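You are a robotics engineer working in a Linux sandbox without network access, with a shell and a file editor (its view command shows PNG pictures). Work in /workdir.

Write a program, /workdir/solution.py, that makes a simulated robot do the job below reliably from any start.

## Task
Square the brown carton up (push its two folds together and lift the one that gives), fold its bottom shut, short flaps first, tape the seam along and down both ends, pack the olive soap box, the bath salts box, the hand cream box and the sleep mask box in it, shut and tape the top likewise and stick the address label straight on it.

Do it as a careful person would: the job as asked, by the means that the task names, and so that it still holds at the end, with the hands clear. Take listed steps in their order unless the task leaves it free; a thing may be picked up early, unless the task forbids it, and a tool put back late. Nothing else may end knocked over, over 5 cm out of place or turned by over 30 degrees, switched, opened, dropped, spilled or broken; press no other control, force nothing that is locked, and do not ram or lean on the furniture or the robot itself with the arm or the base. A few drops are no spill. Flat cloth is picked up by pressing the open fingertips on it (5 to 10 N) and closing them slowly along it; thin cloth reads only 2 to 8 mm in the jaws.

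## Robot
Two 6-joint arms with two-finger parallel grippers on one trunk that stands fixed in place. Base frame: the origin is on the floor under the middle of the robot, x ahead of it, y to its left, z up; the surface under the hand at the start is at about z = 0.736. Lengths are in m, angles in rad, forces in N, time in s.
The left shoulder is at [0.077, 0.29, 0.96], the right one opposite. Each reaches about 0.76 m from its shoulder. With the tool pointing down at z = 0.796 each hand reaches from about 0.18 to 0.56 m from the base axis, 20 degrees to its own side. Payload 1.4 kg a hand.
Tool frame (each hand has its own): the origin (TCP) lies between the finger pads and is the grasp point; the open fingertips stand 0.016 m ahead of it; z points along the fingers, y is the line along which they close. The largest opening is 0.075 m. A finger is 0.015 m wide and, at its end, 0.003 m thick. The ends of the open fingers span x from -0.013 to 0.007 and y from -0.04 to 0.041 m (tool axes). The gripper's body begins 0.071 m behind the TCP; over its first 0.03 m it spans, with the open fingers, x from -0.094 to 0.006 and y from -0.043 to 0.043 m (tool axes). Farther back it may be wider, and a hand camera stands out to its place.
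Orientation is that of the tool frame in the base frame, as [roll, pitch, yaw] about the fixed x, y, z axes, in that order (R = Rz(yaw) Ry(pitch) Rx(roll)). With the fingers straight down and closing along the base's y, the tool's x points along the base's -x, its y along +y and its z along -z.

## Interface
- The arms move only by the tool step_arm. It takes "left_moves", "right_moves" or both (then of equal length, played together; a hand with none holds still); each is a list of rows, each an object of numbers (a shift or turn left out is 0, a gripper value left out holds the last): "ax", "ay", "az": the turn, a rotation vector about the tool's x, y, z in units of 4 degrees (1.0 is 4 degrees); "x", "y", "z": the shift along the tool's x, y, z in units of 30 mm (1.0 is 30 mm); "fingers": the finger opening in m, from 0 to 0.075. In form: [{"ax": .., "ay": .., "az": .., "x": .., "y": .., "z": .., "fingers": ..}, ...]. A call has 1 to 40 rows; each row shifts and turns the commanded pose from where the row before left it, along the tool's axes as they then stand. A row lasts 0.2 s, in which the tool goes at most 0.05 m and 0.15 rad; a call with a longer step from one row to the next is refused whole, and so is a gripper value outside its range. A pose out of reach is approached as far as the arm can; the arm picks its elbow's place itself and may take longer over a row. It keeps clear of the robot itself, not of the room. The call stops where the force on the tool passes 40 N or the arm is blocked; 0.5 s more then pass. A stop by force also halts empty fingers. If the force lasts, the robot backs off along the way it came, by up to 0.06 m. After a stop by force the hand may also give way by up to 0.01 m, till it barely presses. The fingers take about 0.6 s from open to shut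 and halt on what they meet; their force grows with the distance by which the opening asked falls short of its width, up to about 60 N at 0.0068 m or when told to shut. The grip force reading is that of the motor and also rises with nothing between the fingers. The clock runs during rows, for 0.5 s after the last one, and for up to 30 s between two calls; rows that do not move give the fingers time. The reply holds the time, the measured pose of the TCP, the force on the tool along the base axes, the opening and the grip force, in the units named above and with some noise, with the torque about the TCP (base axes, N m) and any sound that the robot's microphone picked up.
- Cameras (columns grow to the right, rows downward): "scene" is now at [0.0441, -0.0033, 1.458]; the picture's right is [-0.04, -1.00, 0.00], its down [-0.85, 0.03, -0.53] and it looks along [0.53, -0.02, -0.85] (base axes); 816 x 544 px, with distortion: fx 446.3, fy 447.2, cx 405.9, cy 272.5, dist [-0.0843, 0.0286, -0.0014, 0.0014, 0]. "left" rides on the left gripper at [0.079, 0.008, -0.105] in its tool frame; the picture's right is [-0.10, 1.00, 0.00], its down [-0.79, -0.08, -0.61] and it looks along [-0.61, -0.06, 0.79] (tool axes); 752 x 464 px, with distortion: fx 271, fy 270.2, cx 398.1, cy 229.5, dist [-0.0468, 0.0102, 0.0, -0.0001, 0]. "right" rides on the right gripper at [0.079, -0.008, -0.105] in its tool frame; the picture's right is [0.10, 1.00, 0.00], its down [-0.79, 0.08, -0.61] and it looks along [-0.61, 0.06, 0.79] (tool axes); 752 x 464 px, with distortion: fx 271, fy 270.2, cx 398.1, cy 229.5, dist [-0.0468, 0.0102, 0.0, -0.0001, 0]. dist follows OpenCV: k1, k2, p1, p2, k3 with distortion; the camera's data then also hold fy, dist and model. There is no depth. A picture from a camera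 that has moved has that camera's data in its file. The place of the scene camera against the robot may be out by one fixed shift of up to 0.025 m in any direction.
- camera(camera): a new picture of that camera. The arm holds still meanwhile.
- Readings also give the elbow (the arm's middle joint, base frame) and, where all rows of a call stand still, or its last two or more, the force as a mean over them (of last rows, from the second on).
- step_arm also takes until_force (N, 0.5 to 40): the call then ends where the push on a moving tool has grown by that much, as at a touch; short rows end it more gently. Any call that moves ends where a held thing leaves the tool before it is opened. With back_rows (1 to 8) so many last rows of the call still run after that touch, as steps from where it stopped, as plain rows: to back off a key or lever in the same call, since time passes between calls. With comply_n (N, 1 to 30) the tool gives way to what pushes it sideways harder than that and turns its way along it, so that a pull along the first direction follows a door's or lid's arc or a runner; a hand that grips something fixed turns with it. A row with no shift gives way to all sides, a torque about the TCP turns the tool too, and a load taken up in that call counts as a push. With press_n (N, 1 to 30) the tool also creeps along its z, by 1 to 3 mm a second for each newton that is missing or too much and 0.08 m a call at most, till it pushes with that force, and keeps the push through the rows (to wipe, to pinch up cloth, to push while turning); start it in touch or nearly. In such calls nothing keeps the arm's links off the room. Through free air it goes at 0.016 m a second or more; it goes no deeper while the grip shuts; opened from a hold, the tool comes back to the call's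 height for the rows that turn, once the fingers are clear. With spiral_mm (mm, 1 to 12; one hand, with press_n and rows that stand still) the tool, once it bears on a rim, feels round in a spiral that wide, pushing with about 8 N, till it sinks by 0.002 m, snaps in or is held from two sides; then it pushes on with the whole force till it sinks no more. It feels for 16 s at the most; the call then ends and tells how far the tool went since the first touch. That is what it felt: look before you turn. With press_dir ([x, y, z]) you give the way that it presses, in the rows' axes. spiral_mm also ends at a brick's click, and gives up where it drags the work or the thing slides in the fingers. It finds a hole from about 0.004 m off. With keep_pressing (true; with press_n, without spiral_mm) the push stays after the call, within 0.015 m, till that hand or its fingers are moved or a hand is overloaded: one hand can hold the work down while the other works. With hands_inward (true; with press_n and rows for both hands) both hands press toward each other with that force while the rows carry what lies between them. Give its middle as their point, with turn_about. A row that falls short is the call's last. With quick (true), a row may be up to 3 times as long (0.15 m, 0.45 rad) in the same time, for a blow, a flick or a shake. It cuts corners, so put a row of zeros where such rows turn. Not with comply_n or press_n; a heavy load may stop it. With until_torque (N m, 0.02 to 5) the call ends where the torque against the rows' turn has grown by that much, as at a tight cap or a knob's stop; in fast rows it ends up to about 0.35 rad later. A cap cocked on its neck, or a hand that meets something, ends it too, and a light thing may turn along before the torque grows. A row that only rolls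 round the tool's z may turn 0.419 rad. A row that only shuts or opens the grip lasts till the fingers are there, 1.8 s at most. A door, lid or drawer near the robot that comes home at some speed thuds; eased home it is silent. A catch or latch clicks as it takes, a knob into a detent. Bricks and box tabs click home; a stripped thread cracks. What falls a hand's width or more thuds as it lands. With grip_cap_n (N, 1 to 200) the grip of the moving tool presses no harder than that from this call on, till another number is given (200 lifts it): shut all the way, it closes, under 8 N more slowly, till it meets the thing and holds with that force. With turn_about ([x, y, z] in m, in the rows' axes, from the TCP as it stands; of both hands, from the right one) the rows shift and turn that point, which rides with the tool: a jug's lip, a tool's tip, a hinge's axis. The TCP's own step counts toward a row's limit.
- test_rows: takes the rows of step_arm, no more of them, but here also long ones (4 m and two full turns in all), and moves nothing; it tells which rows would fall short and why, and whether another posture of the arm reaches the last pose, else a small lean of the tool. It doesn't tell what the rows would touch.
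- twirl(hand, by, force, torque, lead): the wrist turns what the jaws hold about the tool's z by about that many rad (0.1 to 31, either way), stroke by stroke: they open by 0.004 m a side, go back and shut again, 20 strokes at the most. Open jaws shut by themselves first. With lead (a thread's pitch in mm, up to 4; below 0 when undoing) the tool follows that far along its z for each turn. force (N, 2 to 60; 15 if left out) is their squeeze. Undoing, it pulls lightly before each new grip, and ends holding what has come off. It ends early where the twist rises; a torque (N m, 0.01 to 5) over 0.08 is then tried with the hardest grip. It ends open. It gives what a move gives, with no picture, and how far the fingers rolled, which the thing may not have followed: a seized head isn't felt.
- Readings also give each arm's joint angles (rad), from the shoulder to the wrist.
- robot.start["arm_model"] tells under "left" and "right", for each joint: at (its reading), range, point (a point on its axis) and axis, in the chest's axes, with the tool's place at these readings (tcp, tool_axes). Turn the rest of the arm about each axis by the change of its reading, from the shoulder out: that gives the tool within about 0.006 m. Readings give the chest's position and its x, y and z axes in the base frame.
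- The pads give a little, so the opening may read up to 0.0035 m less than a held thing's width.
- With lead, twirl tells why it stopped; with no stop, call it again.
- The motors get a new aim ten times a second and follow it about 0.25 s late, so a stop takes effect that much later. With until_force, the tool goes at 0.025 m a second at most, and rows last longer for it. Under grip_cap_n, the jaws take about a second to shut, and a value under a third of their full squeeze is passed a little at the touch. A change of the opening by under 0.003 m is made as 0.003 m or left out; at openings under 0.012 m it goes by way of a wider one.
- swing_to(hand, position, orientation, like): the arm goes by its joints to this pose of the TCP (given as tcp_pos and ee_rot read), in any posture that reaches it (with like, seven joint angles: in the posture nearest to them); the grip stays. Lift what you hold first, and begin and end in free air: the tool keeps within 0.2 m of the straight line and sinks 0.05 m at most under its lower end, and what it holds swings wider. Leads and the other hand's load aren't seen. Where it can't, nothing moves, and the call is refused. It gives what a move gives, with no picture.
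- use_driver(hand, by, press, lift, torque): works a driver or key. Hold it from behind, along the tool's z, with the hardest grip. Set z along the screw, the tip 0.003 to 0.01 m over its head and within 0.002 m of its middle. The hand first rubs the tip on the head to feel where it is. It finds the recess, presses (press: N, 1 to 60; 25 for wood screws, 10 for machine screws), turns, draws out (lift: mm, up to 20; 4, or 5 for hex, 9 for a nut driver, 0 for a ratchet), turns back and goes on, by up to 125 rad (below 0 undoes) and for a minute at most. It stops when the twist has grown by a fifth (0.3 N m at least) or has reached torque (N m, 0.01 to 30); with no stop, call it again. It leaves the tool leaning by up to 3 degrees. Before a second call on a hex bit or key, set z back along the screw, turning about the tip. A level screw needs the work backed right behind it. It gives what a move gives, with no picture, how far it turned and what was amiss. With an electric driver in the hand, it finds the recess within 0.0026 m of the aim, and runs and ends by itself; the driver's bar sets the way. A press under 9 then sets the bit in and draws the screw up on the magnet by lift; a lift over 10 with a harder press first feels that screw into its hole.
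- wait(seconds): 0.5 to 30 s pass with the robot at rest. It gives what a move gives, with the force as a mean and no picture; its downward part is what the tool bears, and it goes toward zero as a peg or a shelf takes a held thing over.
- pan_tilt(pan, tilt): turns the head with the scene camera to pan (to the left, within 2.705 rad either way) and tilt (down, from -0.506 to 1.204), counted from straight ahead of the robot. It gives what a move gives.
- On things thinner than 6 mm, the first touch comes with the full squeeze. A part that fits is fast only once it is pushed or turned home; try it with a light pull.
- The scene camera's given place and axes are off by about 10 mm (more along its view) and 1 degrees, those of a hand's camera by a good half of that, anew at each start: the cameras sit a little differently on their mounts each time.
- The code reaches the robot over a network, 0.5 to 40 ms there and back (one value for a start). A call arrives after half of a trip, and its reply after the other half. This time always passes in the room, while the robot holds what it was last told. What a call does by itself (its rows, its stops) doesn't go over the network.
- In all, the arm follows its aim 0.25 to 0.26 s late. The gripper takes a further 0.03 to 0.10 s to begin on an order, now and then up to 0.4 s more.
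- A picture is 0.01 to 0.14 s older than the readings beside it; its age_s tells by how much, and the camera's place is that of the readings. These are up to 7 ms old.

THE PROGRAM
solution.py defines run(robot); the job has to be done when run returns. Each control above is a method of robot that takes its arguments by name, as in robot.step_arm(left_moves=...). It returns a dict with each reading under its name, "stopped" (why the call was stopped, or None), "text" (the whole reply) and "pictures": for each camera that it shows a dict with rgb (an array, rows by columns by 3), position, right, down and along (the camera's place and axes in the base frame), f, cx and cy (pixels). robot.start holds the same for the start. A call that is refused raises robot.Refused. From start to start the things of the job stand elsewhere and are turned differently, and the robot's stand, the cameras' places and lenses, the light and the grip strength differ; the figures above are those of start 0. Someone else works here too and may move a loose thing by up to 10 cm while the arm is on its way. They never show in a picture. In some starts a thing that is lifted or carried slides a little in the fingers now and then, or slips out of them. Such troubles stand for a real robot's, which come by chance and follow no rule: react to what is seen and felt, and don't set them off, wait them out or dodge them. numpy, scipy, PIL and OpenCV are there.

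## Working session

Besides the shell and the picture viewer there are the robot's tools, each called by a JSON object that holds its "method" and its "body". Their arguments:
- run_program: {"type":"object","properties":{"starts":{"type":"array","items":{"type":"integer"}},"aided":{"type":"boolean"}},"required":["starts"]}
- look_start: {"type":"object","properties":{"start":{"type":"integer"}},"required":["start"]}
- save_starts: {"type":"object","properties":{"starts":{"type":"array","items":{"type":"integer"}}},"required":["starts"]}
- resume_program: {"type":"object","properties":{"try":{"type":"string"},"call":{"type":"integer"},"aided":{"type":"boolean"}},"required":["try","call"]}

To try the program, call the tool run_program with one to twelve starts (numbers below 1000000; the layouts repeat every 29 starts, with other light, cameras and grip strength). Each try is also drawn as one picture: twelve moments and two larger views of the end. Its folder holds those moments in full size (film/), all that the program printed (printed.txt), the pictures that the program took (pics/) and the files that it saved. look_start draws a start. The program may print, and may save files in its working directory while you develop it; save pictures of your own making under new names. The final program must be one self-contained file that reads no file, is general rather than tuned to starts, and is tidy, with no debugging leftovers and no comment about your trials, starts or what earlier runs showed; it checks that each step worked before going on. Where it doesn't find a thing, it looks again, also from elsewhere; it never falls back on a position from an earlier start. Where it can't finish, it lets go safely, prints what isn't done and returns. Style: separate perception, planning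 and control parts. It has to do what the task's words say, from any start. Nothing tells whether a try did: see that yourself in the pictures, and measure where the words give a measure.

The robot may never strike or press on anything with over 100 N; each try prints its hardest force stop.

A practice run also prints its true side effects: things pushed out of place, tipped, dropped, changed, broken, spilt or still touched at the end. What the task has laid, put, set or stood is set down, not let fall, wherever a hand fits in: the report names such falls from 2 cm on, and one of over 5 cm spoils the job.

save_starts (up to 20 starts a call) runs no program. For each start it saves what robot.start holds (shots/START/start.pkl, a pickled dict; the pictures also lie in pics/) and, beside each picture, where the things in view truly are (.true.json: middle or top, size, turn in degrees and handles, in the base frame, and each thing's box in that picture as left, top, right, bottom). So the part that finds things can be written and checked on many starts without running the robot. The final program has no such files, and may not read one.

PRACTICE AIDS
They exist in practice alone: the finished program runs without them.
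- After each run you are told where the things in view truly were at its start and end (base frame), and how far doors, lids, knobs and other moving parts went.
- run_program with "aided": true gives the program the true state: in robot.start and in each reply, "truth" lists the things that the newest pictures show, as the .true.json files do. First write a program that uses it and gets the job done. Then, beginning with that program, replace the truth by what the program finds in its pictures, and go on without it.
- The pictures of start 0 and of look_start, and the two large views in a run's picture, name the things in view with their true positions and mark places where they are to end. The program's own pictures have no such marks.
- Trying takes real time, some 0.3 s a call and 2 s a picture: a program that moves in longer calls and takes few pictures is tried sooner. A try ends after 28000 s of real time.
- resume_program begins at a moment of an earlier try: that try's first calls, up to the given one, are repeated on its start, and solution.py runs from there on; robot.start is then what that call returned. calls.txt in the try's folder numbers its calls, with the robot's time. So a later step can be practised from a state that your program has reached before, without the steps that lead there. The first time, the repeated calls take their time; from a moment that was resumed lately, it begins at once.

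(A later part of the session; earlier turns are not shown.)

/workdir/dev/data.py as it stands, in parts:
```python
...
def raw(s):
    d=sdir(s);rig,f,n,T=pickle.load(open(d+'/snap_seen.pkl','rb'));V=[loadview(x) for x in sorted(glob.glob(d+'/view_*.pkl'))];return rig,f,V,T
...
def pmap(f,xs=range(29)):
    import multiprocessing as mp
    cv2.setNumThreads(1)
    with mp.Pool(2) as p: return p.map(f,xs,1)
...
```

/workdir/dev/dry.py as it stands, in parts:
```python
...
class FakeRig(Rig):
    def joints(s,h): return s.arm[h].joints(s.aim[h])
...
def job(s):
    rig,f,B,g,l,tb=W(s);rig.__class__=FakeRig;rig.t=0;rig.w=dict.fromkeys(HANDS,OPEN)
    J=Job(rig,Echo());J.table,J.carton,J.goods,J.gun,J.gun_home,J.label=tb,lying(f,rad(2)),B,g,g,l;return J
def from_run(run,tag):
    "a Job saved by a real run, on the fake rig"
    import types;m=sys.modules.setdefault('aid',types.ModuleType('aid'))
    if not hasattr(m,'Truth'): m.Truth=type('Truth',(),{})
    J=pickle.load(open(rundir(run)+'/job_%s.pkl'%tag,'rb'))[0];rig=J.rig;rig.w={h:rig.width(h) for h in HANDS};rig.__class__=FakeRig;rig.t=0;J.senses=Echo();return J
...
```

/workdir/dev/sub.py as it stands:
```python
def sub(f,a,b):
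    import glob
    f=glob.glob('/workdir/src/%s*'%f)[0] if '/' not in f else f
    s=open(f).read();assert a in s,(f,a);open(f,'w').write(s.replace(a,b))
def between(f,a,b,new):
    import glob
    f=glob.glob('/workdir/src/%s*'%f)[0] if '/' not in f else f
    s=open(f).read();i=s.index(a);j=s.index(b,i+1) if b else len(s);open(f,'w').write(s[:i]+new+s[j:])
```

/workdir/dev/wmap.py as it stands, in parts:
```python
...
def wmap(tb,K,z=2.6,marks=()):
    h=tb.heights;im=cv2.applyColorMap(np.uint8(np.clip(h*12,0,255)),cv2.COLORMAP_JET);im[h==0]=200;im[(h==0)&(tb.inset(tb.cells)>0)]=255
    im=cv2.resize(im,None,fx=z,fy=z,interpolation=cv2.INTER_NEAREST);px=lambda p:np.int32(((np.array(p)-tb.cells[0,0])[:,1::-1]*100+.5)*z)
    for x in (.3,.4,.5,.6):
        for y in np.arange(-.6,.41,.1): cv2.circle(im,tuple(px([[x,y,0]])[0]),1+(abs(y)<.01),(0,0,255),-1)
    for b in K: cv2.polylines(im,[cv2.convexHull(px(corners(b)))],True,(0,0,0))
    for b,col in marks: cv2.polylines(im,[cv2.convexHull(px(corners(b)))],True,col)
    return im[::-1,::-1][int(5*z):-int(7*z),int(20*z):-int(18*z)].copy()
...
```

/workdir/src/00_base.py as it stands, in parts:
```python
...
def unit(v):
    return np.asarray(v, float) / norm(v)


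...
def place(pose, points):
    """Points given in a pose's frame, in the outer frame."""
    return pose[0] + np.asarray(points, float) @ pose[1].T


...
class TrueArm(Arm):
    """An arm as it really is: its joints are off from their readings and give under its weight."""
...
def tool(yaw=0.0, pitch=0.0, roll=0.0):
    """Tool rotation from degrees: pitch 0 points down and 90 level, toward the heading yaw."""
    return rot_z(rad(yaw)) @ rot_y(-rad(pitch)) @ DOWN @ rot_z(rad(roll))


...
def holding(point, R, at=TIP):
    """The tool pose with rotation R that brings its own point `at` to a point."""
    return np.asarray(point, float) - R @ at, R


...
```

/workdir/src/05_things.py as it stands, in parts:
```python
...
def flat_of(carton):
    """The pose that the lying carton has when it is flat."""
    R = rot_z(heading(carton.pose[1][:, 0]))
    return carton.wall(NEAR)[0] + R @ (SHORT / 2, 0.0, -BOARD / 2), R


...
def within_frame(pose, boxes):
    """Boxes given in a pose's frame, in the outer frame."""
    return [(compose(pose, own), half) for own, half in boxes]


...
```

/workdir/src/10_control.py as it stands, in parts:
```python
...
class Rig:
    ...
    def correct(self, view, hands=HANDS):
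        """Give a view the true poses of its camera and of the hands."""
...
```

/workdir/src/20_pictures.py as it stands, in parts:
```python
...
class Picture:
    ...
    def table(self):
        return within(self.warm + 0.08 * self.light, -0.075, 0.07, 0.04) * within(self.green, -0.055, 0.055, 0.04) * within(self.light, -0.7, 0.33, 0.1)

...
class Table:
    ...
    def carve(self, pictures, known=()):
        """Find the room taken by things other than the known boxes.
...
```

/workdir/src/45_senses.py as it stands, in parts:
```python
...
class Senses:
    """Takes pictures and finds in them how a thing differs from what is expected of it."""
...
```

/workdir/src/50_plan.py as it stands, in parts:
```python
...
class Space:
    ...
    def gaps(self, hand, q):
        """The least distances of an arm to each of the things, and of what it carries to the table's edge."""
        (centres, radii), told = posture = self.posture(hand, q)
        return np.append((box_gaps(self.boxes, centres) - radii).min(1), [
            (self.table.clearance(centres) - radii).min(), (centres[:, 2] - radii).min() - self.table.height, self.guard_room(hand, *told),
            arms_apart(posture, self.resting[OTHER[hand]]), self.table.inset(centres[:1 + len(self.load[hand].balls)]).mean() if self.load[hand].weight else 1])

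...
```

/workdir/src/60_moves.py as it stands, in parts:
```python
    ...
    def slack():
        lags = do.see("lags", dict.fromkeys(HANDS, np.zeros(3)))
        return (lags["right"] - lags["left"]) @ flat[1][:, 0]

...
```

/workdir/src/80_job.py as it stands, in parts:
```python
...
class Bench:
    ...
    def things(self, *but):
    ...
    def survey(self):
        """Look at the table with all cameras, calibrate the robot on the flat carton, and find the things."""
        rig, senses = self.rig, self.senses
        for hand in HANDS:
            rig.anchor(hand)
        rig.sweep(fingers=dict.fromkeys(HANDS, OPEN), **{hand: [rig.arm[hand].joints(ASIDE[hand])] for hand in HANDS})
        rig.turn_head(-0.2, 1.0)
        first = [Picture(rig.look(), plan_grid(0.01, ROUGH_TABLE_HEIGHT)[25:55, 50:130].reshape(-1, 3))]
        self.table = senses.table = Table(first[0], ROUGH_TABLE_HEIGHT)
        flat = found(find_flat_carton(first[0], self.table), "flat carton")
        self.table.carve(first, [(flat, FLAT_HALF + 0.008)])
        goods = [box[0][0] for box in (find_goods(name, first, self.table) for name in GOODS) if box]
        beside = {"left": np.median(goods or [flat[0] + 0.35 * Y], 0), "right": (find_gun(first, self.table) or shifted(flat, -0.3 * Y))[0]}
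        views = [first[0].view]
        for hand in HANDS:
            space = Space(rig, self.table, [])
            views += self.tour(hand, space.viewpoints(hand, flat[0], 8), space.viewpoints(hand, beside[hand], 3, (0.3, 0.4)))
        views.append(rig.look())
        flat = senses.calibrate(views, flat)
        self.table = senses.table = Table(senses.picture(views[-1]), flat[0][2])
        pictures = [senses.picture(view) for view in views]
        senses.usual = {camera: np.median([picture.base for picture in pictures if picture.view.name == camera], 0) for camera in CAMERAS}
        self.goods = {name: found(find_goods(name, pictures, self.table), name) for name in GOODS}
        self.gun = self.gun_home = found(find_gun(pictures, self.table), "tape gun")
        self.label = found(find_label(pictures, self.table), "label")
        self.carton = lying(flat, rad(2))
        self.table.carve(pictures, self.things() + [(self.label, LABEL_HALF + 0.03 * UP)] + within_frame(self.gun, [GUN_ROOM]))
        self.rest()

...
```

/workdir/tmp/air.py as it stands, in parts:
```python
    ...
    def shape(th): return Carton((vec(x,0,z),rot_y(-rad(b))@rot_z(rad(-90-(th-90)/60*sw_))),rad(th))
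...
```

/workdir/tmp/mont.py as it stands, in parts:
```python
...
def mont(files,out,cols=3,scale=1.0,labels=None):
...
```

```bash
cd /workdir && cat src/20_pictures.py src/50_plan.py
```

```text
# ======================================================================================
# Perception: colours, the table and what stands on it
# ======================================================================================

def sample(image, pixels):
    """An image's values at pixels of any shape."""
    flat = np.clip(np.reshape(pixels, (-1, 2)), -10, 1e4).astype(np.float32)
    padded = np.zeros((len(flat) // 256 * 256 + 256, 2), np.float32)
    padded[:len(flat)] = flat
    values = cv2.remap(image, padded.reshape(-1, 256, 2), None, cv2.INTER_LINEAR, borderValue=0)
    return values.reshape((-1,) + image.shape[2:])[:len(flat)].reshape(np.shape(pixels)[:-1] + image.shape[2:])


def log_colours(view, blur=0.7):
    return np.log(cv2.GaussianBlur(view.rgb.astype(np.float32), (0, 0), blur) + 6)


def shades(view, blur=0.9):
    """Brightness, warmth and greenness of each pixel, on a log scale, so that a colour cast only shifts them."""
    return log_colours(view, blur) @ np.float32([(1 / 3, 1, -0.5), (1 / 3, 0, 1), (1 / 3, -1, -0.5)])


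def likeness(colours, colour, hue=0.09, light=0.35):
    """1 where log colours are like a colour, falling to 0; differences in brightness count less."""
    difference = colours - np.float32(colour)
    brightness = difference.mean(-1)
    tint = norm(difference - brightness[..., None], axis=-1)
    return np.exp(-0.5 * ((tint / hue) ** 2 + (brightness / light) ** 2)).astype(np.float32)


def within(values, low, high, soft):
    """1 between two bounds and 0 outside, with slopes that wide."""
    return np.clip(np.minimum(values - low, high - values) / soft + 0.5, 0, 1).astype(np.float32)


def coarse_rays(view):
    """The rays through every fourth pixel of a picture."""
    rows, columns = view.rgb.shape[:2]
    rays = view.rays(np.stack(np.meshgrid(np.arange(1.5, columns, 4), np.arange(1.5, rows, 4)), -1))
    return rays / norm(rays, axis=-1, keepdims=True)


def unhidden(view):
    """1 where a picture shows the room and not the arms."""
    rays = coarse_rays(view)
    mask = np.ones(rays.shape[:2], np.float32)
    for hand, (centres, radii) in view.balls.items():
        first = len(hand_balls(0)) if hand == view.name else 0
        to = centres[first:] - view.pose[0]
        mask *= (rays @ to.T < np.sqrt(np.maximum(np.sum(to ** 2, 1) - (radii[first:] + 0.006) ** 2, 0))).all(-1)
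    mask = cv2.resize(mask, view.rgb.shape[1::-1], interpolation=cv2.INTER_NEAREST)
    if view.name != "scene":
        pose, width = view.hands[view.name], view.widths[view.name]
        body = [(x, y, z) for x in (-0.09, 0.004) for y in (-0.05, 0.05) for z in (-0.09, -0.066)]
        parts = [body] + [[(x, s * (width / 2 + y), z) for x, y, z in (
            (0.012, -0.005, 0.022), (0.012, 0.011, 0.022), (0.0, 0.042, -0.06), (0.0, -0.005, -0.07),
            (-0.08, -0.005, -0.07), (-0.015, -0.005, 0.016))] for s in (-1, 1)]
        for part in parts:
            corners = np.clip(view.project(place(pose, part)), -2000, 2000).astype(np.int32)
            cv2.fillConvexPoly(mask, cv2.convexHull(corners), 0)
    mask[:3] = mask[-3:] = mask[:, :3] = mask[:, -3:] = 0
    return mask


def plan_grid(pitch, height):
    """Points of a level grid over all that the arms reach."""
    x, y = np.meshgrid(np.arange(0.1, 1.0, pitch), np.arange(-1.0, 0.7, pitch), indexing="ij")
    return np.stack([x, y, np.full_like(x, height)], -1)


def coolest_common(values):
    """Of some shades, the coolest that is common: that of the table top."""
    bins = np.arange(-1.5, 1.5, 0.02)
    counts = ndimage.gaussian_filter1d(np.histogram(values[:, 1], bins)[0].astype(float), 2)
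    peaks = (counts == ndimage.maximum_filter1d(counts, 5)) & (counts > 0.25 * counts.max())
    return np.median(values[np.abs(values[:, 1] - bins[peaks.argmax()]) < 0.1], 0)


class Picture:
    """A view with its shades counted from that of the table, which shows at some of the points `bare`, much as `usual`."""

    def __init__(self, view, bare, usual=None):
        self.view, self.open, plain = view, unhidden(view), shades(view)
        pixels = view.project(bare)
        values = sample(plain, pixels)[sample(self.open, pixels) > 0.99]
        values = values if usual is None else values[(np.abs(values - usual) < (0.3, 0.07, 0.04)).all(1)]
        self.base = coolest_common(values) if len(values) > 40 else np.zeros(3) if usual is None else usual
        self.light, self.warm, self.green = np.moveaxis(plain - np.float32(self.base), -1, 0).copy()

    def table(self):
        return within(self.warm + 0.08 * self.light, -0.075, 0.07, 0.04) * within(self.green, -0.055, 0.055, 0.04) * within(self.light, -0.7, 0.33, 0.1)

    def board(self):
        return within(self.warm, 0.42, 2.0, 0.2) * within(self.green, -0.15, 0.25, 0.1)

    def white(self):
        return within(self.warm, 0.1, 0.4, 0.05) * within(self.green, -0.09, 0.09, 0.04) * within(self.light, 0.1, 3.0, 0.2)

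    def dark(self):
        return within(self.warm, 0.05, 0.25, 0.04) * within(self.green, -0.09, 0.09, 0.04) * within(self.light, -3.0, -0.3, 0.15)

    def red(self):
        return within(self.warm, 0.5, 4.0, 0.2) * within(self.green, -2.0, -0.15, 0.1)

    def orange(self):
        return within(self.warm, 0.88, 4.0, 0.15) * within(self.green, -0.15, 2.0, 0.1)

    def print_of(self, name):
        """1 where the main colour of one of the goods shows."""
        warm, green = self.warm, self.green
        margins = ((green - 0.12, green - 0.33 * warm - 0.02),
                   (-0.11 - green, 0.3 - warm, -green + 0.5 * warm - 0.05),
                   (warm - 0.6, 0.3 * (green + 0.1 * self.light - 0.13), 0.33 * warm - green),
                   (-0.1 - warm, green - 0.5 * warm + 0.03))[GOODS.index(name)]
        return within(np.min(margins, 0), 0.0, 9.0, 0.03)


class Table:
    """The table top's height and outline, and the room that is taken by whatever stands on it."""

    CELL, LEVELS = 0.01, 30

    def __init__(self, picture, height):
        self.height, self.cells = height, plan_grid(self.CELL, height)
        seen = sample(picture.table() * picture.open, picture.view.project(self.cells)) > 0.5
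        labels, _ = ndimage.label(ndimage.binary_opening(seen, np.ones((3, 3))))
        sizes = np.bincount(labels.ravel(), minlength=2)
        sizes[0] = 0
        top = (sizes > max(150, sizes.max() / 8))[labels]
        if not top.any():
            raise Unfinished("the table is not in sight")
        self.bare = self.cells[top]
        self.outline = ConvexHull(self.bare[:, :2]).equations
        self.carve([picture])

    def inset(self, points):
        """How far inside the table's outline points are."""
        return -(np.asarray(points)[..., :2] @ self.outline[:, :2].T + self.outline[:, 2]).max(-1)

    def carve(self, pictures, known=()):
        """Find the room taken by things other than the known boxes.

        Wherever a camera sees through to the table or to a low known thing nothing is, and nothing floats above that."""
        behind = np.maximum.accumulate(self.inset(self.cells) > 0.03, 0)
        for pose, half in known:
            behind &= (np.abs(local(pose, self.cells)) - half)[..., :2].max(-1) > 0.015
        points = self.cells[behind][:, None] + np.outer(np.arange(self.LEVELS) + 0.8, self.CELL * UP)
        empty = np.zeros(points.shape[:2], bool)
        for picture in pictures:
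            clear, low = np.float32(picture.table() > 0.5), 0 * picture.open
            for pose, half in known:
                if half[2] < 0.025 and local(picture.view.pose, corners((pose, half)))[:, 2].min() > 0.03:
                    cv2.fillConvexPoly(low, cv2.convexHull(np.int32(picture.view.project(corners((pose, half + 0.006))))), 1)
            pixels = picture.view.project(points)
            empty |= sample(cv2.erode(clear * picture.open, np.ones((5, 5))), pixels) > 0.5
            empty[:, 7:] |= sample(cv2.erode((clear + low) * picture.open, np.ones((5, 5))), pixels[:, 7:]) > 0.5
        self.heights = np.zeros(behind.shape, int)
        self.heights[behind] = np.minimum.accumulate(~empty, 1).sum(1)
        self.heights = ndimage.grey_opening(self.heights, (2, 2))
        air = np.arange(self.LEVELS + 12) >= self.heights[..., None]
        self.distances = (ndimage.distance_transform_edt(air) - ndimage.distance_transform_edt(~air) - air) * self.CELL

    def clearance(self, points):
        """How far points are from the unknown things."""
        return ndimage.map_coordinates(self.distances, ((points - self.cells[0, 0]) / self.CELL - 0.8 * UP).T, order=1, mode="nearest")


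# ======================================================================================
# Planning: what is in the way, and ways round it
# ======================================================================================

TRUNK = [((vec(*middle), np.eye(3)), vec(*half)) for middle, half in (
    ((-0.1, 0.0, 0.6), (0.249, 0.512, 0.287)), ((-0.03, 0.0, 1.2), (0.072, 0.052, 0.3)), ((0.0, 0.0, 1.45), (0.112, 0.102, 0.102)))]
GUARD = 0.018       # the robot keeps its commanded poses this far from its trunk and from each other


def box_gaps(boxes, centres):
    """The distance of each point from each box, below 0 inside; boxes by points."""
    middles, axes, halves = boxes
    beyond = np.abs((centres[None] - middles[:, None]) @ axes) - halves[:, None]
    return norm(np.maximum(beyond, 0), axis=2) + np.minimum(beyond.max(2), 0)


def filling(halves, radius):
    """Balls (x, y, z, radius) that fill a box round the origin."""
    axes = [np.linspace(-half, half, 1 + int(np.ceil(half / max(0.8 * radius, 0.01)))) for half in np.maximum(np.subtract(halves, radius), 0)]
    return np.array(list(itertools.product(*axes, [radius])))


def arms_apart(*postures):
    """By how much the two arms are farther apart than they must be."""
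    return min((cdist(a[0], b[0]) - b[1] - a[1][:, None]).min() - least for a, b, least in zip(*postures, (0.008, GUARD)))


class Space:
    """The room that the arms have: between the table, the robot itself and the things, given as boxes."""

    def __init__(self, rig, table, boxes, **widths):
        self.arm, self.load, self.table, self.things, self.boxes = rig.arm, dict(rig.load), table, boxes, stacked(TRUNK + boxes)
        self.columns = stacked(TRUNK + [(pose, half + (np.abs(pose[1][2]) > 0.7)) for pose, half in boxes])
        self.widths = {hand: max(widths.get(hand, 0.0), rig.width(hand)) for hand in HANDS}
        self.poses = {hand: rig.aim[hand][:2] for hand in HANDS}
        self.trunk, self.resting = stacked(TRUNK), {hand: self.posture(hand, rig.joints(hand)) for hand in HANDS}

    def posture(self, hand, q, width=None, load=None, push=np.zeros(3)):
        """An arm's balls, where they truly are and where the robot is told to have them."""
        arm, width, load = self.arm[hand], self.widths[hand] if width is None else width, load or self.load[hand]
        told = arm.to_reading(q) + (arm.strain(q, load, push) if push.any() else 0)
        return arm.balls(q, width, load), NOMINAL[hand].balls(told, width)

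    def clearance(self, centres, radii, sideways=False):
        """The least distance of some balls to the things and the trunk."""
        return (np.minimum(self.table.clearance(centres), box_gaps(self.columns if sideways else self.boxes, centres).min(0)) - radii).min()

    def guard_room(self, hand, centres, radii):
        """How much farther than the robot demands an arm is from the trunk, and its hand from its own upper arm."""
        shoulder = NOMINAL[hand].shoulder
        own = (cdist(centres[:-14], np.vstack([centres[-5:], shoulder, shoulder - 0.05 * UP])).min(1) - radii[:-14]).min() - 0.04
        return min(own, (box_gaps(self.trunk, centres) - radii).min()) - GUARD

    def gaps(self, hand, q):
        """The least distances of an arm to each of the things, and of what it carries to the table's edge."""
        (centres, radii), told = posture = self.posture(hand, q)
        return np.append((box_gaps(self.boxes, centres) - radii).min(1), [
            (self.table.clearance(centres) - radii).min(), (centres[:, 2] - radii).min() - self.table.height, self.guard_room(hand, *told),
            arms_apart(posture, self.resting[OTHER[hand]]), self.table.inset(centres[:1 + len(self.load[hand].balls)]).mean() if self.load[hand].weight else 1])

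    def route(self, hand, start, goal, margin=0.02):
        """Joint angles to pass on the way from start to goal: over the things, else along two random trees; or None."""
        arm, gaps = self.arm[hand], partial(self.gaps, hand)
        ends = [(q, np.minimum(margin, gaps(q)) - 0.002) for q in (start, goal)]

        def reach(a, b):
            """How far it is free from a toward b, as a fraction."""
            count = 1 + int(np.abs((b - a) * (1, 1, 1, 0.6, 0.5, 0.4)).max() / 0.035)
            for k in range(1, count + 1):
                q = a + (b - a) * k / count
                if (gaps(q) < np.minimum(*(least + 0.03 * norm(q - end) for end, least in ends)).clip(max=margin)).any():
                    return (k - 1) / count
            return 1.0

        for lifts in sorted(itertools.product((0.0, 0.06, 0.13, 0.2), repeat=2), key=sum):
            raised = [above(arm.forward(q), lift) for q, lift in zip((start, goal), lifts) if lift]
            way = [start, *map(arm.joints, raised), goal]
            if all(arm.slack(pose) > 0.02 for pose in raised) and all(reach(a, b) == 1 for a, b in zip(way, way[1:])):
                return way[1:]
        rng, trees = np.random.default_rng(0), [[[start]], [[goal]]]
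        low, high = JOINT_MIN + arm.offset + 0.03, JOINT_MAX + arm.offset - 0.03
        low[2] = 0.45
        for attempt in range(600):
            target = np.clip(rng.normal(start + (goal - start) * rng.random(), 0.25 + attempt / 300), low, high)
            for tree in trees[::1 - 2 * (attempt % 2)]:
                branch = min(tree, key=lambda branch: norm(branch[-1] - target))
                part = reach(branch[-1], target)
                if part == 0:
                    break
                target = branch[-1] + (target - branch[-1]) * part
                tree.append(branch + [target])
            if part == 1:
                stops = trees[0][-1] + trees[1][-1][-2::-1]
                stops = [a + (b - a) * t for a, b in zip(stops, stops[1:]) for t in (0, 1 / 3, 2 / 3)] + [goal]
                way = [0]
                while way[-1] < len(stops) - 1:
                    way.append(next((k for k in range(len(stops) - 1, way[-1] + 1, -1)
                                     if reach(stops[way[-1]], stops[k]) == 1), way[-1] + 1))
                return [stops[k] for k in way[1:]]
        return None

    def viewpoints(self, hand, target, count, distances=(0.28, 0.48), margin=0.06):
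        """Joint angles, as unlike each other as can be, at which a hand's camera sees a point beside its own fingers."""
        rng, good = np.random.default_rng(1), []
        eye, along, down = vec(0.079, 0.008 * SIDE[hand], -0.105), vec(-0.61, -0.06 * SIDE[hand], 0.79), vec(-0.79, 0.0, -0.61)
        for _ in range(6000):
            R = tool(rng.uniform(-130, 130), rng.uniform(-10, 60), rng.uniform(-70, 70))
            sight = R @ unit(along + rng.uniform(-0.5, -0.2) * down + rng.uniform(-0.4, 0.4) * Y)
            pose = holding(target - rng.uniform(*distances) * sight, R, eye)
            if sight[2] < -0.5 and self.arm[hand].slack(pose) > 0.12:
                q = self.arm[hand].joints(pose)
                if self.gaps(hand, q).min() > margin:
                    good.append(q)
                    if len(good) == 15 * count:
                        break
        chosen = good[:1]
        while len(chosen) < min(count, len(good)):
            chosen.append(good[cdist(good, chosen).min(1).argmax()])
        return chosen

    def free_places(self, wish, spread, balls, feet, margin):
        """Level poses on the table, the nearest to a wish first, in which a thing's balls are clear of the others."""
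        for z in sorted(np.random.default_rng(2).normal(0, 1, (1500, 3)), key=norm):
            pose = wish[0] + (*(z[:2] * spread[:2]), 0.0), rot_z(z[2] * spread[2]) @ wish[1]
            if self.table.inset(place(pose, feet)).min() > 0.012 and self.clearance(place(pose, balls[:, :3]), balls[:, 3], True) > margin:
                yield pose
```

```bash
cd /workdir && cat tmp/w1.py dev/wmap.py; ls runs/081_start9/pics | grep png | head -50 | tr '\n' ' '
```

```text
import sys;sys.path.insert(0,'/workdir/dev')
from dry import *
ims=[];L=[]
for s,a in eval(sys.argv[1]):
    J=at(s,a) if a>1 else job(s)
    ims.append(wmap(J.table,J.things('carton')+(J.carton.panels() if a>1 else [(flat_of(J.carton),FLAT_HALF)]),z=4));L.append(s)
mont(ims,'/workdir/tmp/m0.png',3,1,L)
from dev import *
def world(s): return pickle.load(open('/workdir/tmp/world%d.pkl'%s,'rb'))
def wmap(tb,K,z=2.6,marks=()):
    h=tb.heights;im=cv2.applyColorMap(np.uint8(np.clip(h*12,0,255)),cv2.COLORMAP_JET);im[h==0]=200;im[(h==0)&(tb.inset(tb.cells)>0)]=255
    im=cv2.resize(im,None,fx=z,fy=z,interpolation=cv2.INTER_NEAREST);px=lambda p:np.int32(((np.array(p)-tb.cells[0,0])[:,1::-1]*100+.5)*z)
    for x in (.3,.4,.5,.6):
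        for y in np.arange(-.6,.41,.1): cv2.circle(im,tuple(px([[x,y,0]])[0]),1+(abs(y)<.01),(0,0,255),-1)
    for b in K: cv2.polylines(im,[cv2.convexHull(px(corners(b)))],True,(0,0,0))
    for b,col in marks: cv2.polylines(im,[cv2.convexHull(px(corners(b)))],True,col)
    return im[::-1,::-1][int(5*z):-int(7*z),int(20*z):-int(18*z)].copy()
if __name__=='__main__':
    ims=[]
    for s in range(29):
        rig,f,B,g,l,tb,_=world(s)
        ims.append(wmap(tb,list(B.values())+within_frame(g,GUN_BOXES)+within_frame(l,[FEEDER])+[(l,LABEL_HALF),(f,FLAT_HALF)],marks=[((compose(f,(vec(-.11,0,0),np.eye(3))),vec(.08,.05,0)),(0,160,0))]))
    mont(ims,'/workdir/tmp/m0.png',5,1,list(range(29)))
000_left.png 000_right.png 000_scene.png 005_scene.png 008_left.png 011_left.png 013_left.png 016_left.png 018_left.png 022_right.png 025_right.png 027_right.png 029_right.png 032_right.png 034_right.png 037_right.png 039_right.png 042_right.png 044_right.png 047_right.png 049_scene.png 054_scene.png 057_left.png 060_left.png 062_left.png 065_left.png 067_left.png 071_right.png 073_right.png 076_right.png 078_right.png 080_right.png 083_right.png 085_right.png 088_right.png 090_right.png 093_right.png 095_right.png 097_scene.png 104_scene.png 105_left.png 131_scene.png 132_left.png 133_right.png 134_scene.png 135_left.png 136_right.png 137_scene.png 138_left.png 139_right.png 
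```

```bash
cd /workdir && cat dev/dry.py | head -70; cat > tmp/w2.py <<'E'
import sys;sys.path.insert(0,'/workdir/dev')
from dry import *
J=from_run('081_start9',1)
ims=[wmap(J.table,J.things('carton')+[(flat_of(J.carton),FLAT_HALF)],z=4)]
J=job(9);ims.append(wmap(J.table,J.things('carton')+[(flat_of(J.carton),FLAT_HALF)],z=4))
for n in '097_scene 057_left 060_left 062_left 065_left 067_left'.split(): ims.append(cv2.resize(cv2.imread('runs/081_start9/pics/%s.png'%n),ims[0].shape[1::-1]))
mont(ims,'/workdir/tmp/m0.png',3,1,list(range(8)))
E
python3 tmp/w2.py
```

```text
"kinematic dry run of the whole job: dry.py starts [first last]"
from feas import *
class FakeRig(Rig):
    def joints(s,h): return s.arm[h].joints(s.aim[h])
    def width(s,h): return s.w[h]
    def settle(s,*a,**k): s.t+=.7*bool(a)
    def steer(s,h): pass
    def follow(s,paths,fingers=None,hold=0,**k):
        s.t+=.5+.2*(hold+max(map(len,paths.values())))
        for h,p in paths.items(): s.aim[h]=p[-1]
        s.w.update(fingers or {})
class Echo:
    def __getattr__(s,n): return lambda e=None,*a:e
def take(s,hand,thickness,load=Load(),most=200): s.rig.w[hand]=max(thickness,.0004);s.bear(hand,load)
Performance.take=take
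def find(J,name,finder,*places):
    J.rest();return {'carton':J.carton,'tape gun':J.gun,'label':J.label}.get(name) or J.goods.get(name) or finder.keywords['guess']
Bench.find=find;sol.tape_shares=lambda *a:[1]
LOG=[]
_perf=Job.perform;DONE=[];T0=[0]
def perform(s,p):
    if p.ease()<.001 or VERB: LOG.append('%s%s %s [%.0fs]'%(p.manoeuvre.func.__name__,brief(result(p)),worst(p),time.process_time()-T0[0]))
    DONE.append(p.manoeuvre.func.__name__)
    try: return _perf(s,p)
    finally: T0[0]=time.process_time()
Job.perform=perform;Performance.let_go=lambda s:0
VERB='-v' in sys.argv
def job(s):
    rig,f,B,g,l,tb=W(s);rig.__class__=FakeRig;rig.t=0;rig.w=dict.fromkeys(HANDS,OPEN)
    J=Job(rig,Echo());J.table,J.carton,J.goods,J.gun,J.gun_home,J.label=tb,lying(f,rad(2)),B,g,g,l;return J
def from_run(run,tag):
    "a Job saved by a real run, on the fake rig"
    import types;m=sys.modules.setdefault('aid',types.ModuleType('aid'))
    if not hasattr(m,'Truth'): m.Truth=type('Truth',(),{})
    J=pickle.load(open(rundir(run)+'/job_%s.pkl'%tag,'rb'))[0];rig=J.rig;rig.w={h:rig.width(h) for h in HANDS};rig.__class__=FakeRig;rig.t=0;J.senses=Echo();return J
def at(s,a): J=job(s);J.__dict__.update(pickle.load(open('/workdir/tmp/dry%d_%d.pkl'%(s,a),'rb')));return J
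def one(s):
    LOG.clear();DONE.clear();t=time.process_time();J=job(s);J.rest();end='ok'
    a,b=[int(x) for x in sys.argv[2:4]] if len(sys.argv)>3 else (1,99)
    if a>1: J.__dict__.update(pickle.load(open('/workdir/tmp/dry%d_%d.pkl'%(s,a),'rb')))
    try:
        for i,(n,f) in list(enumerate(J.steps()))[a:b+1]:
            f();pickle.dump({k:v for k,v in J.__dict__.items() if k!='senses'},open('/workdir/tmp/dry%d_%d.pkl'%(s,i+1),'wb'))
    except Unfinished as e: end='FAIL %d %s: %s'%(i,n,e)
    print('%d %s sim %.0f cpu %.0f %s'%(s,end,J.rig.t,time.process_time()-t,' '.join('%s*%d'%(k,DONE.count(k)) for k in('move_gun','shift_flat','shift_open','shift_shut','move_box') if k in DONE))+''.join('\n    '+l for l in LOG),flush=True)
if __name__=='__main__': pmap(one,eval(sys.argv[1]))
```

View /workdir/tmp/m0.png

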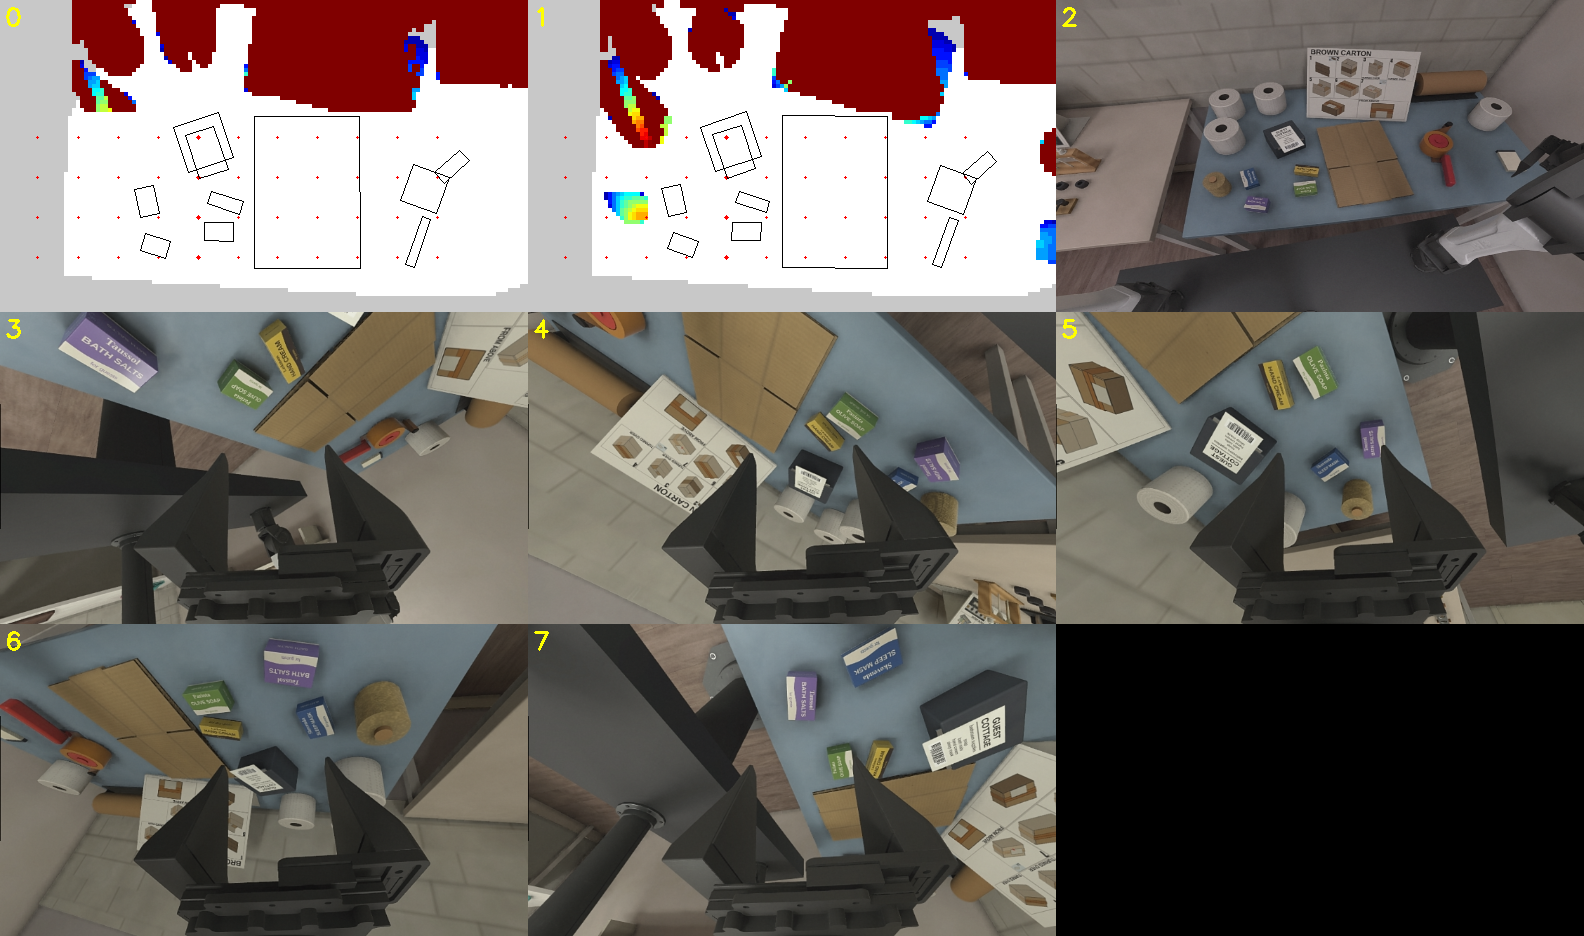

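```bash
cd /workdir && cat dev/data.py tmp/hm.py dev/sub.py; cat tmp/dry1.txt
```

```text
from dev import *
def sdir(s): return os.path.dirname(sorted(glob.glob('/workdir/runs/0[56][901]_start%d/snap_seen.pkl'%s))[-1])
def raw(s):
    d=sdir(s);rig,f,n,T=pickle.load(open(d+'/snap_seen.pkl','rb'));V=[loadview(x) for x in sorted(glob.glob(d+'/view_*.pkl'))];return rig,f,V,T
def cal(s):
    "calibrated rig, flat pose, views, truth"
    rig,f,V,T=raw(s);rig.arm,rig.mount,f=pickle.load(open('/workdir/tmp/cal%d.pkl'%s,'rb'))
    for v in V: rig.correct(v)
    for h in HANDS: rig.aim[h]=rig.pose(h)
    return rig,f,V,T
def pmap(f,xs=range(29)):
    import multiprocessing as mp
    cv2.setNumThreads(1)
    with mp.Pool(2) as p: return p.map(f,xs,1)
CORN=np.array(list(itertools.product((-1,1),repeat=3)),float)
def pics(s):
    rig,f,V,T=cal(s);p=Picture(V[-1],plan_grid(.01,.736)[25:55,50:130].reshape(-1,3));tb=Table(p,f[0][2])
    return rig,f,[Picture(v,tb.bare) for v in V],T,tb
def gauge(f,T):
    "maps true poses into the calibrated frame"
    c=true_carton(T);return compose(f,invert((vec(*c.pose[0][:2],true_flat(T)[0][2]),rot_z(heading(c.pose[1][:,0])))))
import sys,time; sys.path.insert(0,'/workdir/dev')
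from data import *
def one(s):
    rig,f,P,T,tb=pics(s);B={n:find_goods(n,P,tb) for n in GOODS};g=find_gun(P,tb);l=find_label(P,tb)
    K=list(B.values())+within_frame(g,GUN_BOXES)+within_frame(l,[FEEDER])+[(l,LABEL_HALF)];tb.carve(P,K[:-1]+[(f,FLAT_HALF),(l,LABEL_HALF+.03*UP)]+within_frame(g,[GUN_ROOM]));near=lambda n,r:tb.heights[norm((tb.cells-T[n]['centre'])[...,:2],axis=-1)<r];print(s,near('twine spool',.015).min(),near('twine spool',.06).max(),near('note pad',.06).max(),near('red tape gun',.13).max(),end=' | ',flush=True)
    pickle.dump((rig,f,B,g,l,tb,{p.view.name:p.base for p in P}),open('/workdir/tmp/world%d.pkl'%s,'wb'))
    h=tb.heights;im=cv2.applyColorMap(np.uint8(np.clip(h*12,0,255)),cv2.COLORMAP_JET);im[h==0]=200;im[(h==0)&(tb.inset(tb.cells)>0)]=255
    z=2.2;im=cv2.resize(im,None,fx=z,fy=z,interpolation=cv2.INTER_NEAREST);px=lambda p:np.int32(((p-tb.cells[0,0])[:,1::-1]*100+.5)*z)
    for b in K+[(f,FLAT_HALF)]: cv2.polylines(im,[cv2.convexHull(px(corners(b)))],True,(0,0,0))
    cv2.drawMarker(im,tuple(px(np.array([[.42,-.16,0]]))[0]),(0,0,255),0,9)
    return im[::-1,::-1][10:-10,35:-25].copy()
mont(pmap(one),'/workdir/tmp/m0.png',5,1,list(range(29)))
def sub(f,a,b):
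    import glob
    f=glob.glob('/workdir/src/%s*'%f)[0] if '/' not in f else f
    s=open(f).read();assert a in s,(f,a);open(f,'w').write(s.replace(a,b))
def between(f,a,b,new):
    import glob
    f=glob.glob('/workdir/src/%s*'%f)[0] if '/' not in f else f
    s=open(f).read();i=s.index(a);j=s.index(b,i+1) if b else len(s);open(f,'w').write(s[:i]+new+s[j:])
0 ok sim 109 cpu 7 
2 ok sim 110 cpu 10 
1 ok sim 155 cpu 20 move_gun*1 move_box*1
4 ok sim 134 cpu 18 move_box*1
5 ok sim 110 cpu 7 
3 ok sim 139 cpu 56 move_box*1
    open_up(0.40 -0.34 -98) -2 lift_and_shear:144 l.self [6s]
    stand_up(0.38 -0.15 -92) -2 lift_and_shear:144 l.self [0s]
6 ok sim 141 cpu 28 shift_flat*1
7 ok sim 140 cpu 30 shift_flat*1
8 ok sim 137 cpu 31 move_gun*1
10 ok sim 141 cpu 22 shift_flat*1
11 ok sim 109 cpu 8 
```

```bash
cd /workdir && pkill -f dry.py; cat > tmp/s1.py <<'E'
import sys;sys.path.insert(0,'/workdir/dev')
from dry import *
from data import raw
class Stop(Exception): pass
def one(s):
    rig,f,V,T=raw(s);rig.arm={h:TrueArm(h) for h in HANDS};rig.mount={n:np.zeros(6) for n in CAMERAS};rig.load={h:Load() for h in HANDS}
    v=[x for x in V if x.name=='scene'][-1];rig.correct(v);rig.__class__=FakeRig;rig.t=0;rig.w=dict.fromkeys(HANDS,OPEN)
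    rig.aim=dict(ASIDE);rig.anchor=lambda h:0;rig.turn_head=lambda *a:0;N=Counter();D={h:[] for h in HANDS}
    def look(n='scene'):
        N[n]+=1
        if N['scene']==2: raise Stop
        if n!='scene': D[n].append(norm(place(rig.aim[n],(.079,0,-.105))-f[0]))
        return v
    rig.look=look;J=Job(rig,Senses(rig));t=time.process_time()
    try: J.survey()
    except Stop: pass
    print(s,N['left'],N['right'],'t%.0f cpu%.0f d%.2f'%(rig.t,time.process_time()-t,np.median(D['left'])),end=' | ',flush=True)
pmap(one)
E
python3 tmp/s1.py
```

```text
1 11 11 t64 cpu3 d0.46 | 0 11 11 t71 cpu3 d0.44 | 3 6 11 t64 cpu2 d0.49 | 2 11 11 t67 cpu3 d0.46 | 4 8 11 t61 cpu2 d0.47 | 5 11 11 t78 cpu3 d0.44 | 6 11 11 t64 cpu2 d0.47 | 7 11 11 t68 cpu2 d0.44 | 8 11 11 t72 cpu2 d0.47 | 9 5 11 t65 cpu3 d0.48 | 10 11 11 t64 cpu2 d0.46 | 11 11 11 t69 cpu2 d0.47 | 12 11 11 t67 cpu3 d0.46 | 13 11 11 t69 cpu3 d0.46 | 14 11 11 t67 cpu2 d0.43 | 15 5 11 t61 cpu2 d0.49 | 16 11 11 t71 cpu2 d0.45 | 17 3 11 t55 cpu2 d0.62 | 18 11 11 t70 cpu2 d0.46 | 19 11 11 t68 cpu2 d0.47 | 20 11 11 t71 cpu2 d0.46 | 21 11 11 t69 cpu2 d0.45 | 22 11 11 t66 cpu3 d0.45 | 23 11 11 t72 cpu3 d0.44 | 24 11 11 t66 cpu3 d0.42 | 25 11 11 t65 cpu2 d0.47 | 26 11 11 t68 cpu2 d0.45 | 27 11 11 t69 cpu2 d0.48 | 28 5 11 t58 cpu2 d0.47 | 
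```

```bash
cd /workdir && cat > tmp/e.py <<'E'
import sys;sys.path.insert(0,'/workdir/dev')
from sub import *
between('50','        for _ in range(6000):','        chosen = good[:1]','''        for tried in range(12000):
            R = tool(rng.uniform(-130, 130), rng.uniform(-10, 60), rng.uniform(-70, 70))
            sight = R @ unit(along + rng.uniform(-0.5, -0.2) * down + rng.uniform(-0.4, 0.4) * Y)
            pose = holding(target - rng.uniform(*distances) * max(1, 0.75 + tried / 16000) * sight, R, eye)
            if sight[2] < -0.5 and self.arm[hand].slack(pose) > 0.12 and self.gaps(hand, self.arm[hand].joints(pose)).min() > margin:
                good.append(self.arm[hand].joints(pose))
            if len(good) > count * max(15 - tried / 400, 4):
                break
''')
sub('80','self.table.carve(pictures, self.things() + [(self.label, LABEL_HALF + 0.03 * UP)] + within_frame(self.gun, [GUN_ROOM]))',
 '''self.table.carve(pictures, self.things("carton") + within_frame(self.gun, [GUN_ROOM])
                         + [(flat, FLAT_HALF), (self.label, LABEL_HALF + 0.03 * UP)])''')
E
python3 tmp/e.py; python3 tmp/s1.py
```

```text
0 11 11 t68 cpu2 d0.44 | 1 11 11 t74 cpu2 d0.48 | 2 11 11 t67 cpu2 d0.46 | 3 11 11 t74 cpu3 d0.57 | 4 11 11 t70 cpu3 d0.56 | 5 11 11 t68 cpu3 d0.42 | 6 11 11 t65 cpu2 d0.44 | 7 11 11 t72 cpu2 d0.42 | 8 11 11 t70 cpu2 d0.48 | 9 11 11 t70 cpu3 d0.53 | 10 11 11 t64 cpu2 d0.48 | 11 11 11 t63 cpu2 d0.49 | 12 11 11 t67 cpu3 d0.50 | 13 11 11 t66 cpu2 d0.46 | 14 11 11 t70 cpu2 d0.46 | 15 11 11 t68 cpu3 d0.59 | 16 11 11 t71 cpu2 d0.47 | 17 11 11 t66 cpu3 d0.58 | 18 11 11 t66 cpu2 d0.47 | 19 11 11 t69 cpu2 d0.46 | 20 11 11 t68 cpu2 d0.44 | 21 11 11 t67 cpu2 d0.43 | 22 11 11 t69 cpu2 d0.43 | 23 11 11 t72 cpu3 d0.46 | 24 11 11 t75 cpu2 d0.41 | 25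 11 11 t63 cpu2 d0.49 | 26 11 11 t66 cpu2 d0.46 | 27 11 11 t76 cpu3 d0.51 | 28 11 11 t66 cpu3 d0.59 | 
```

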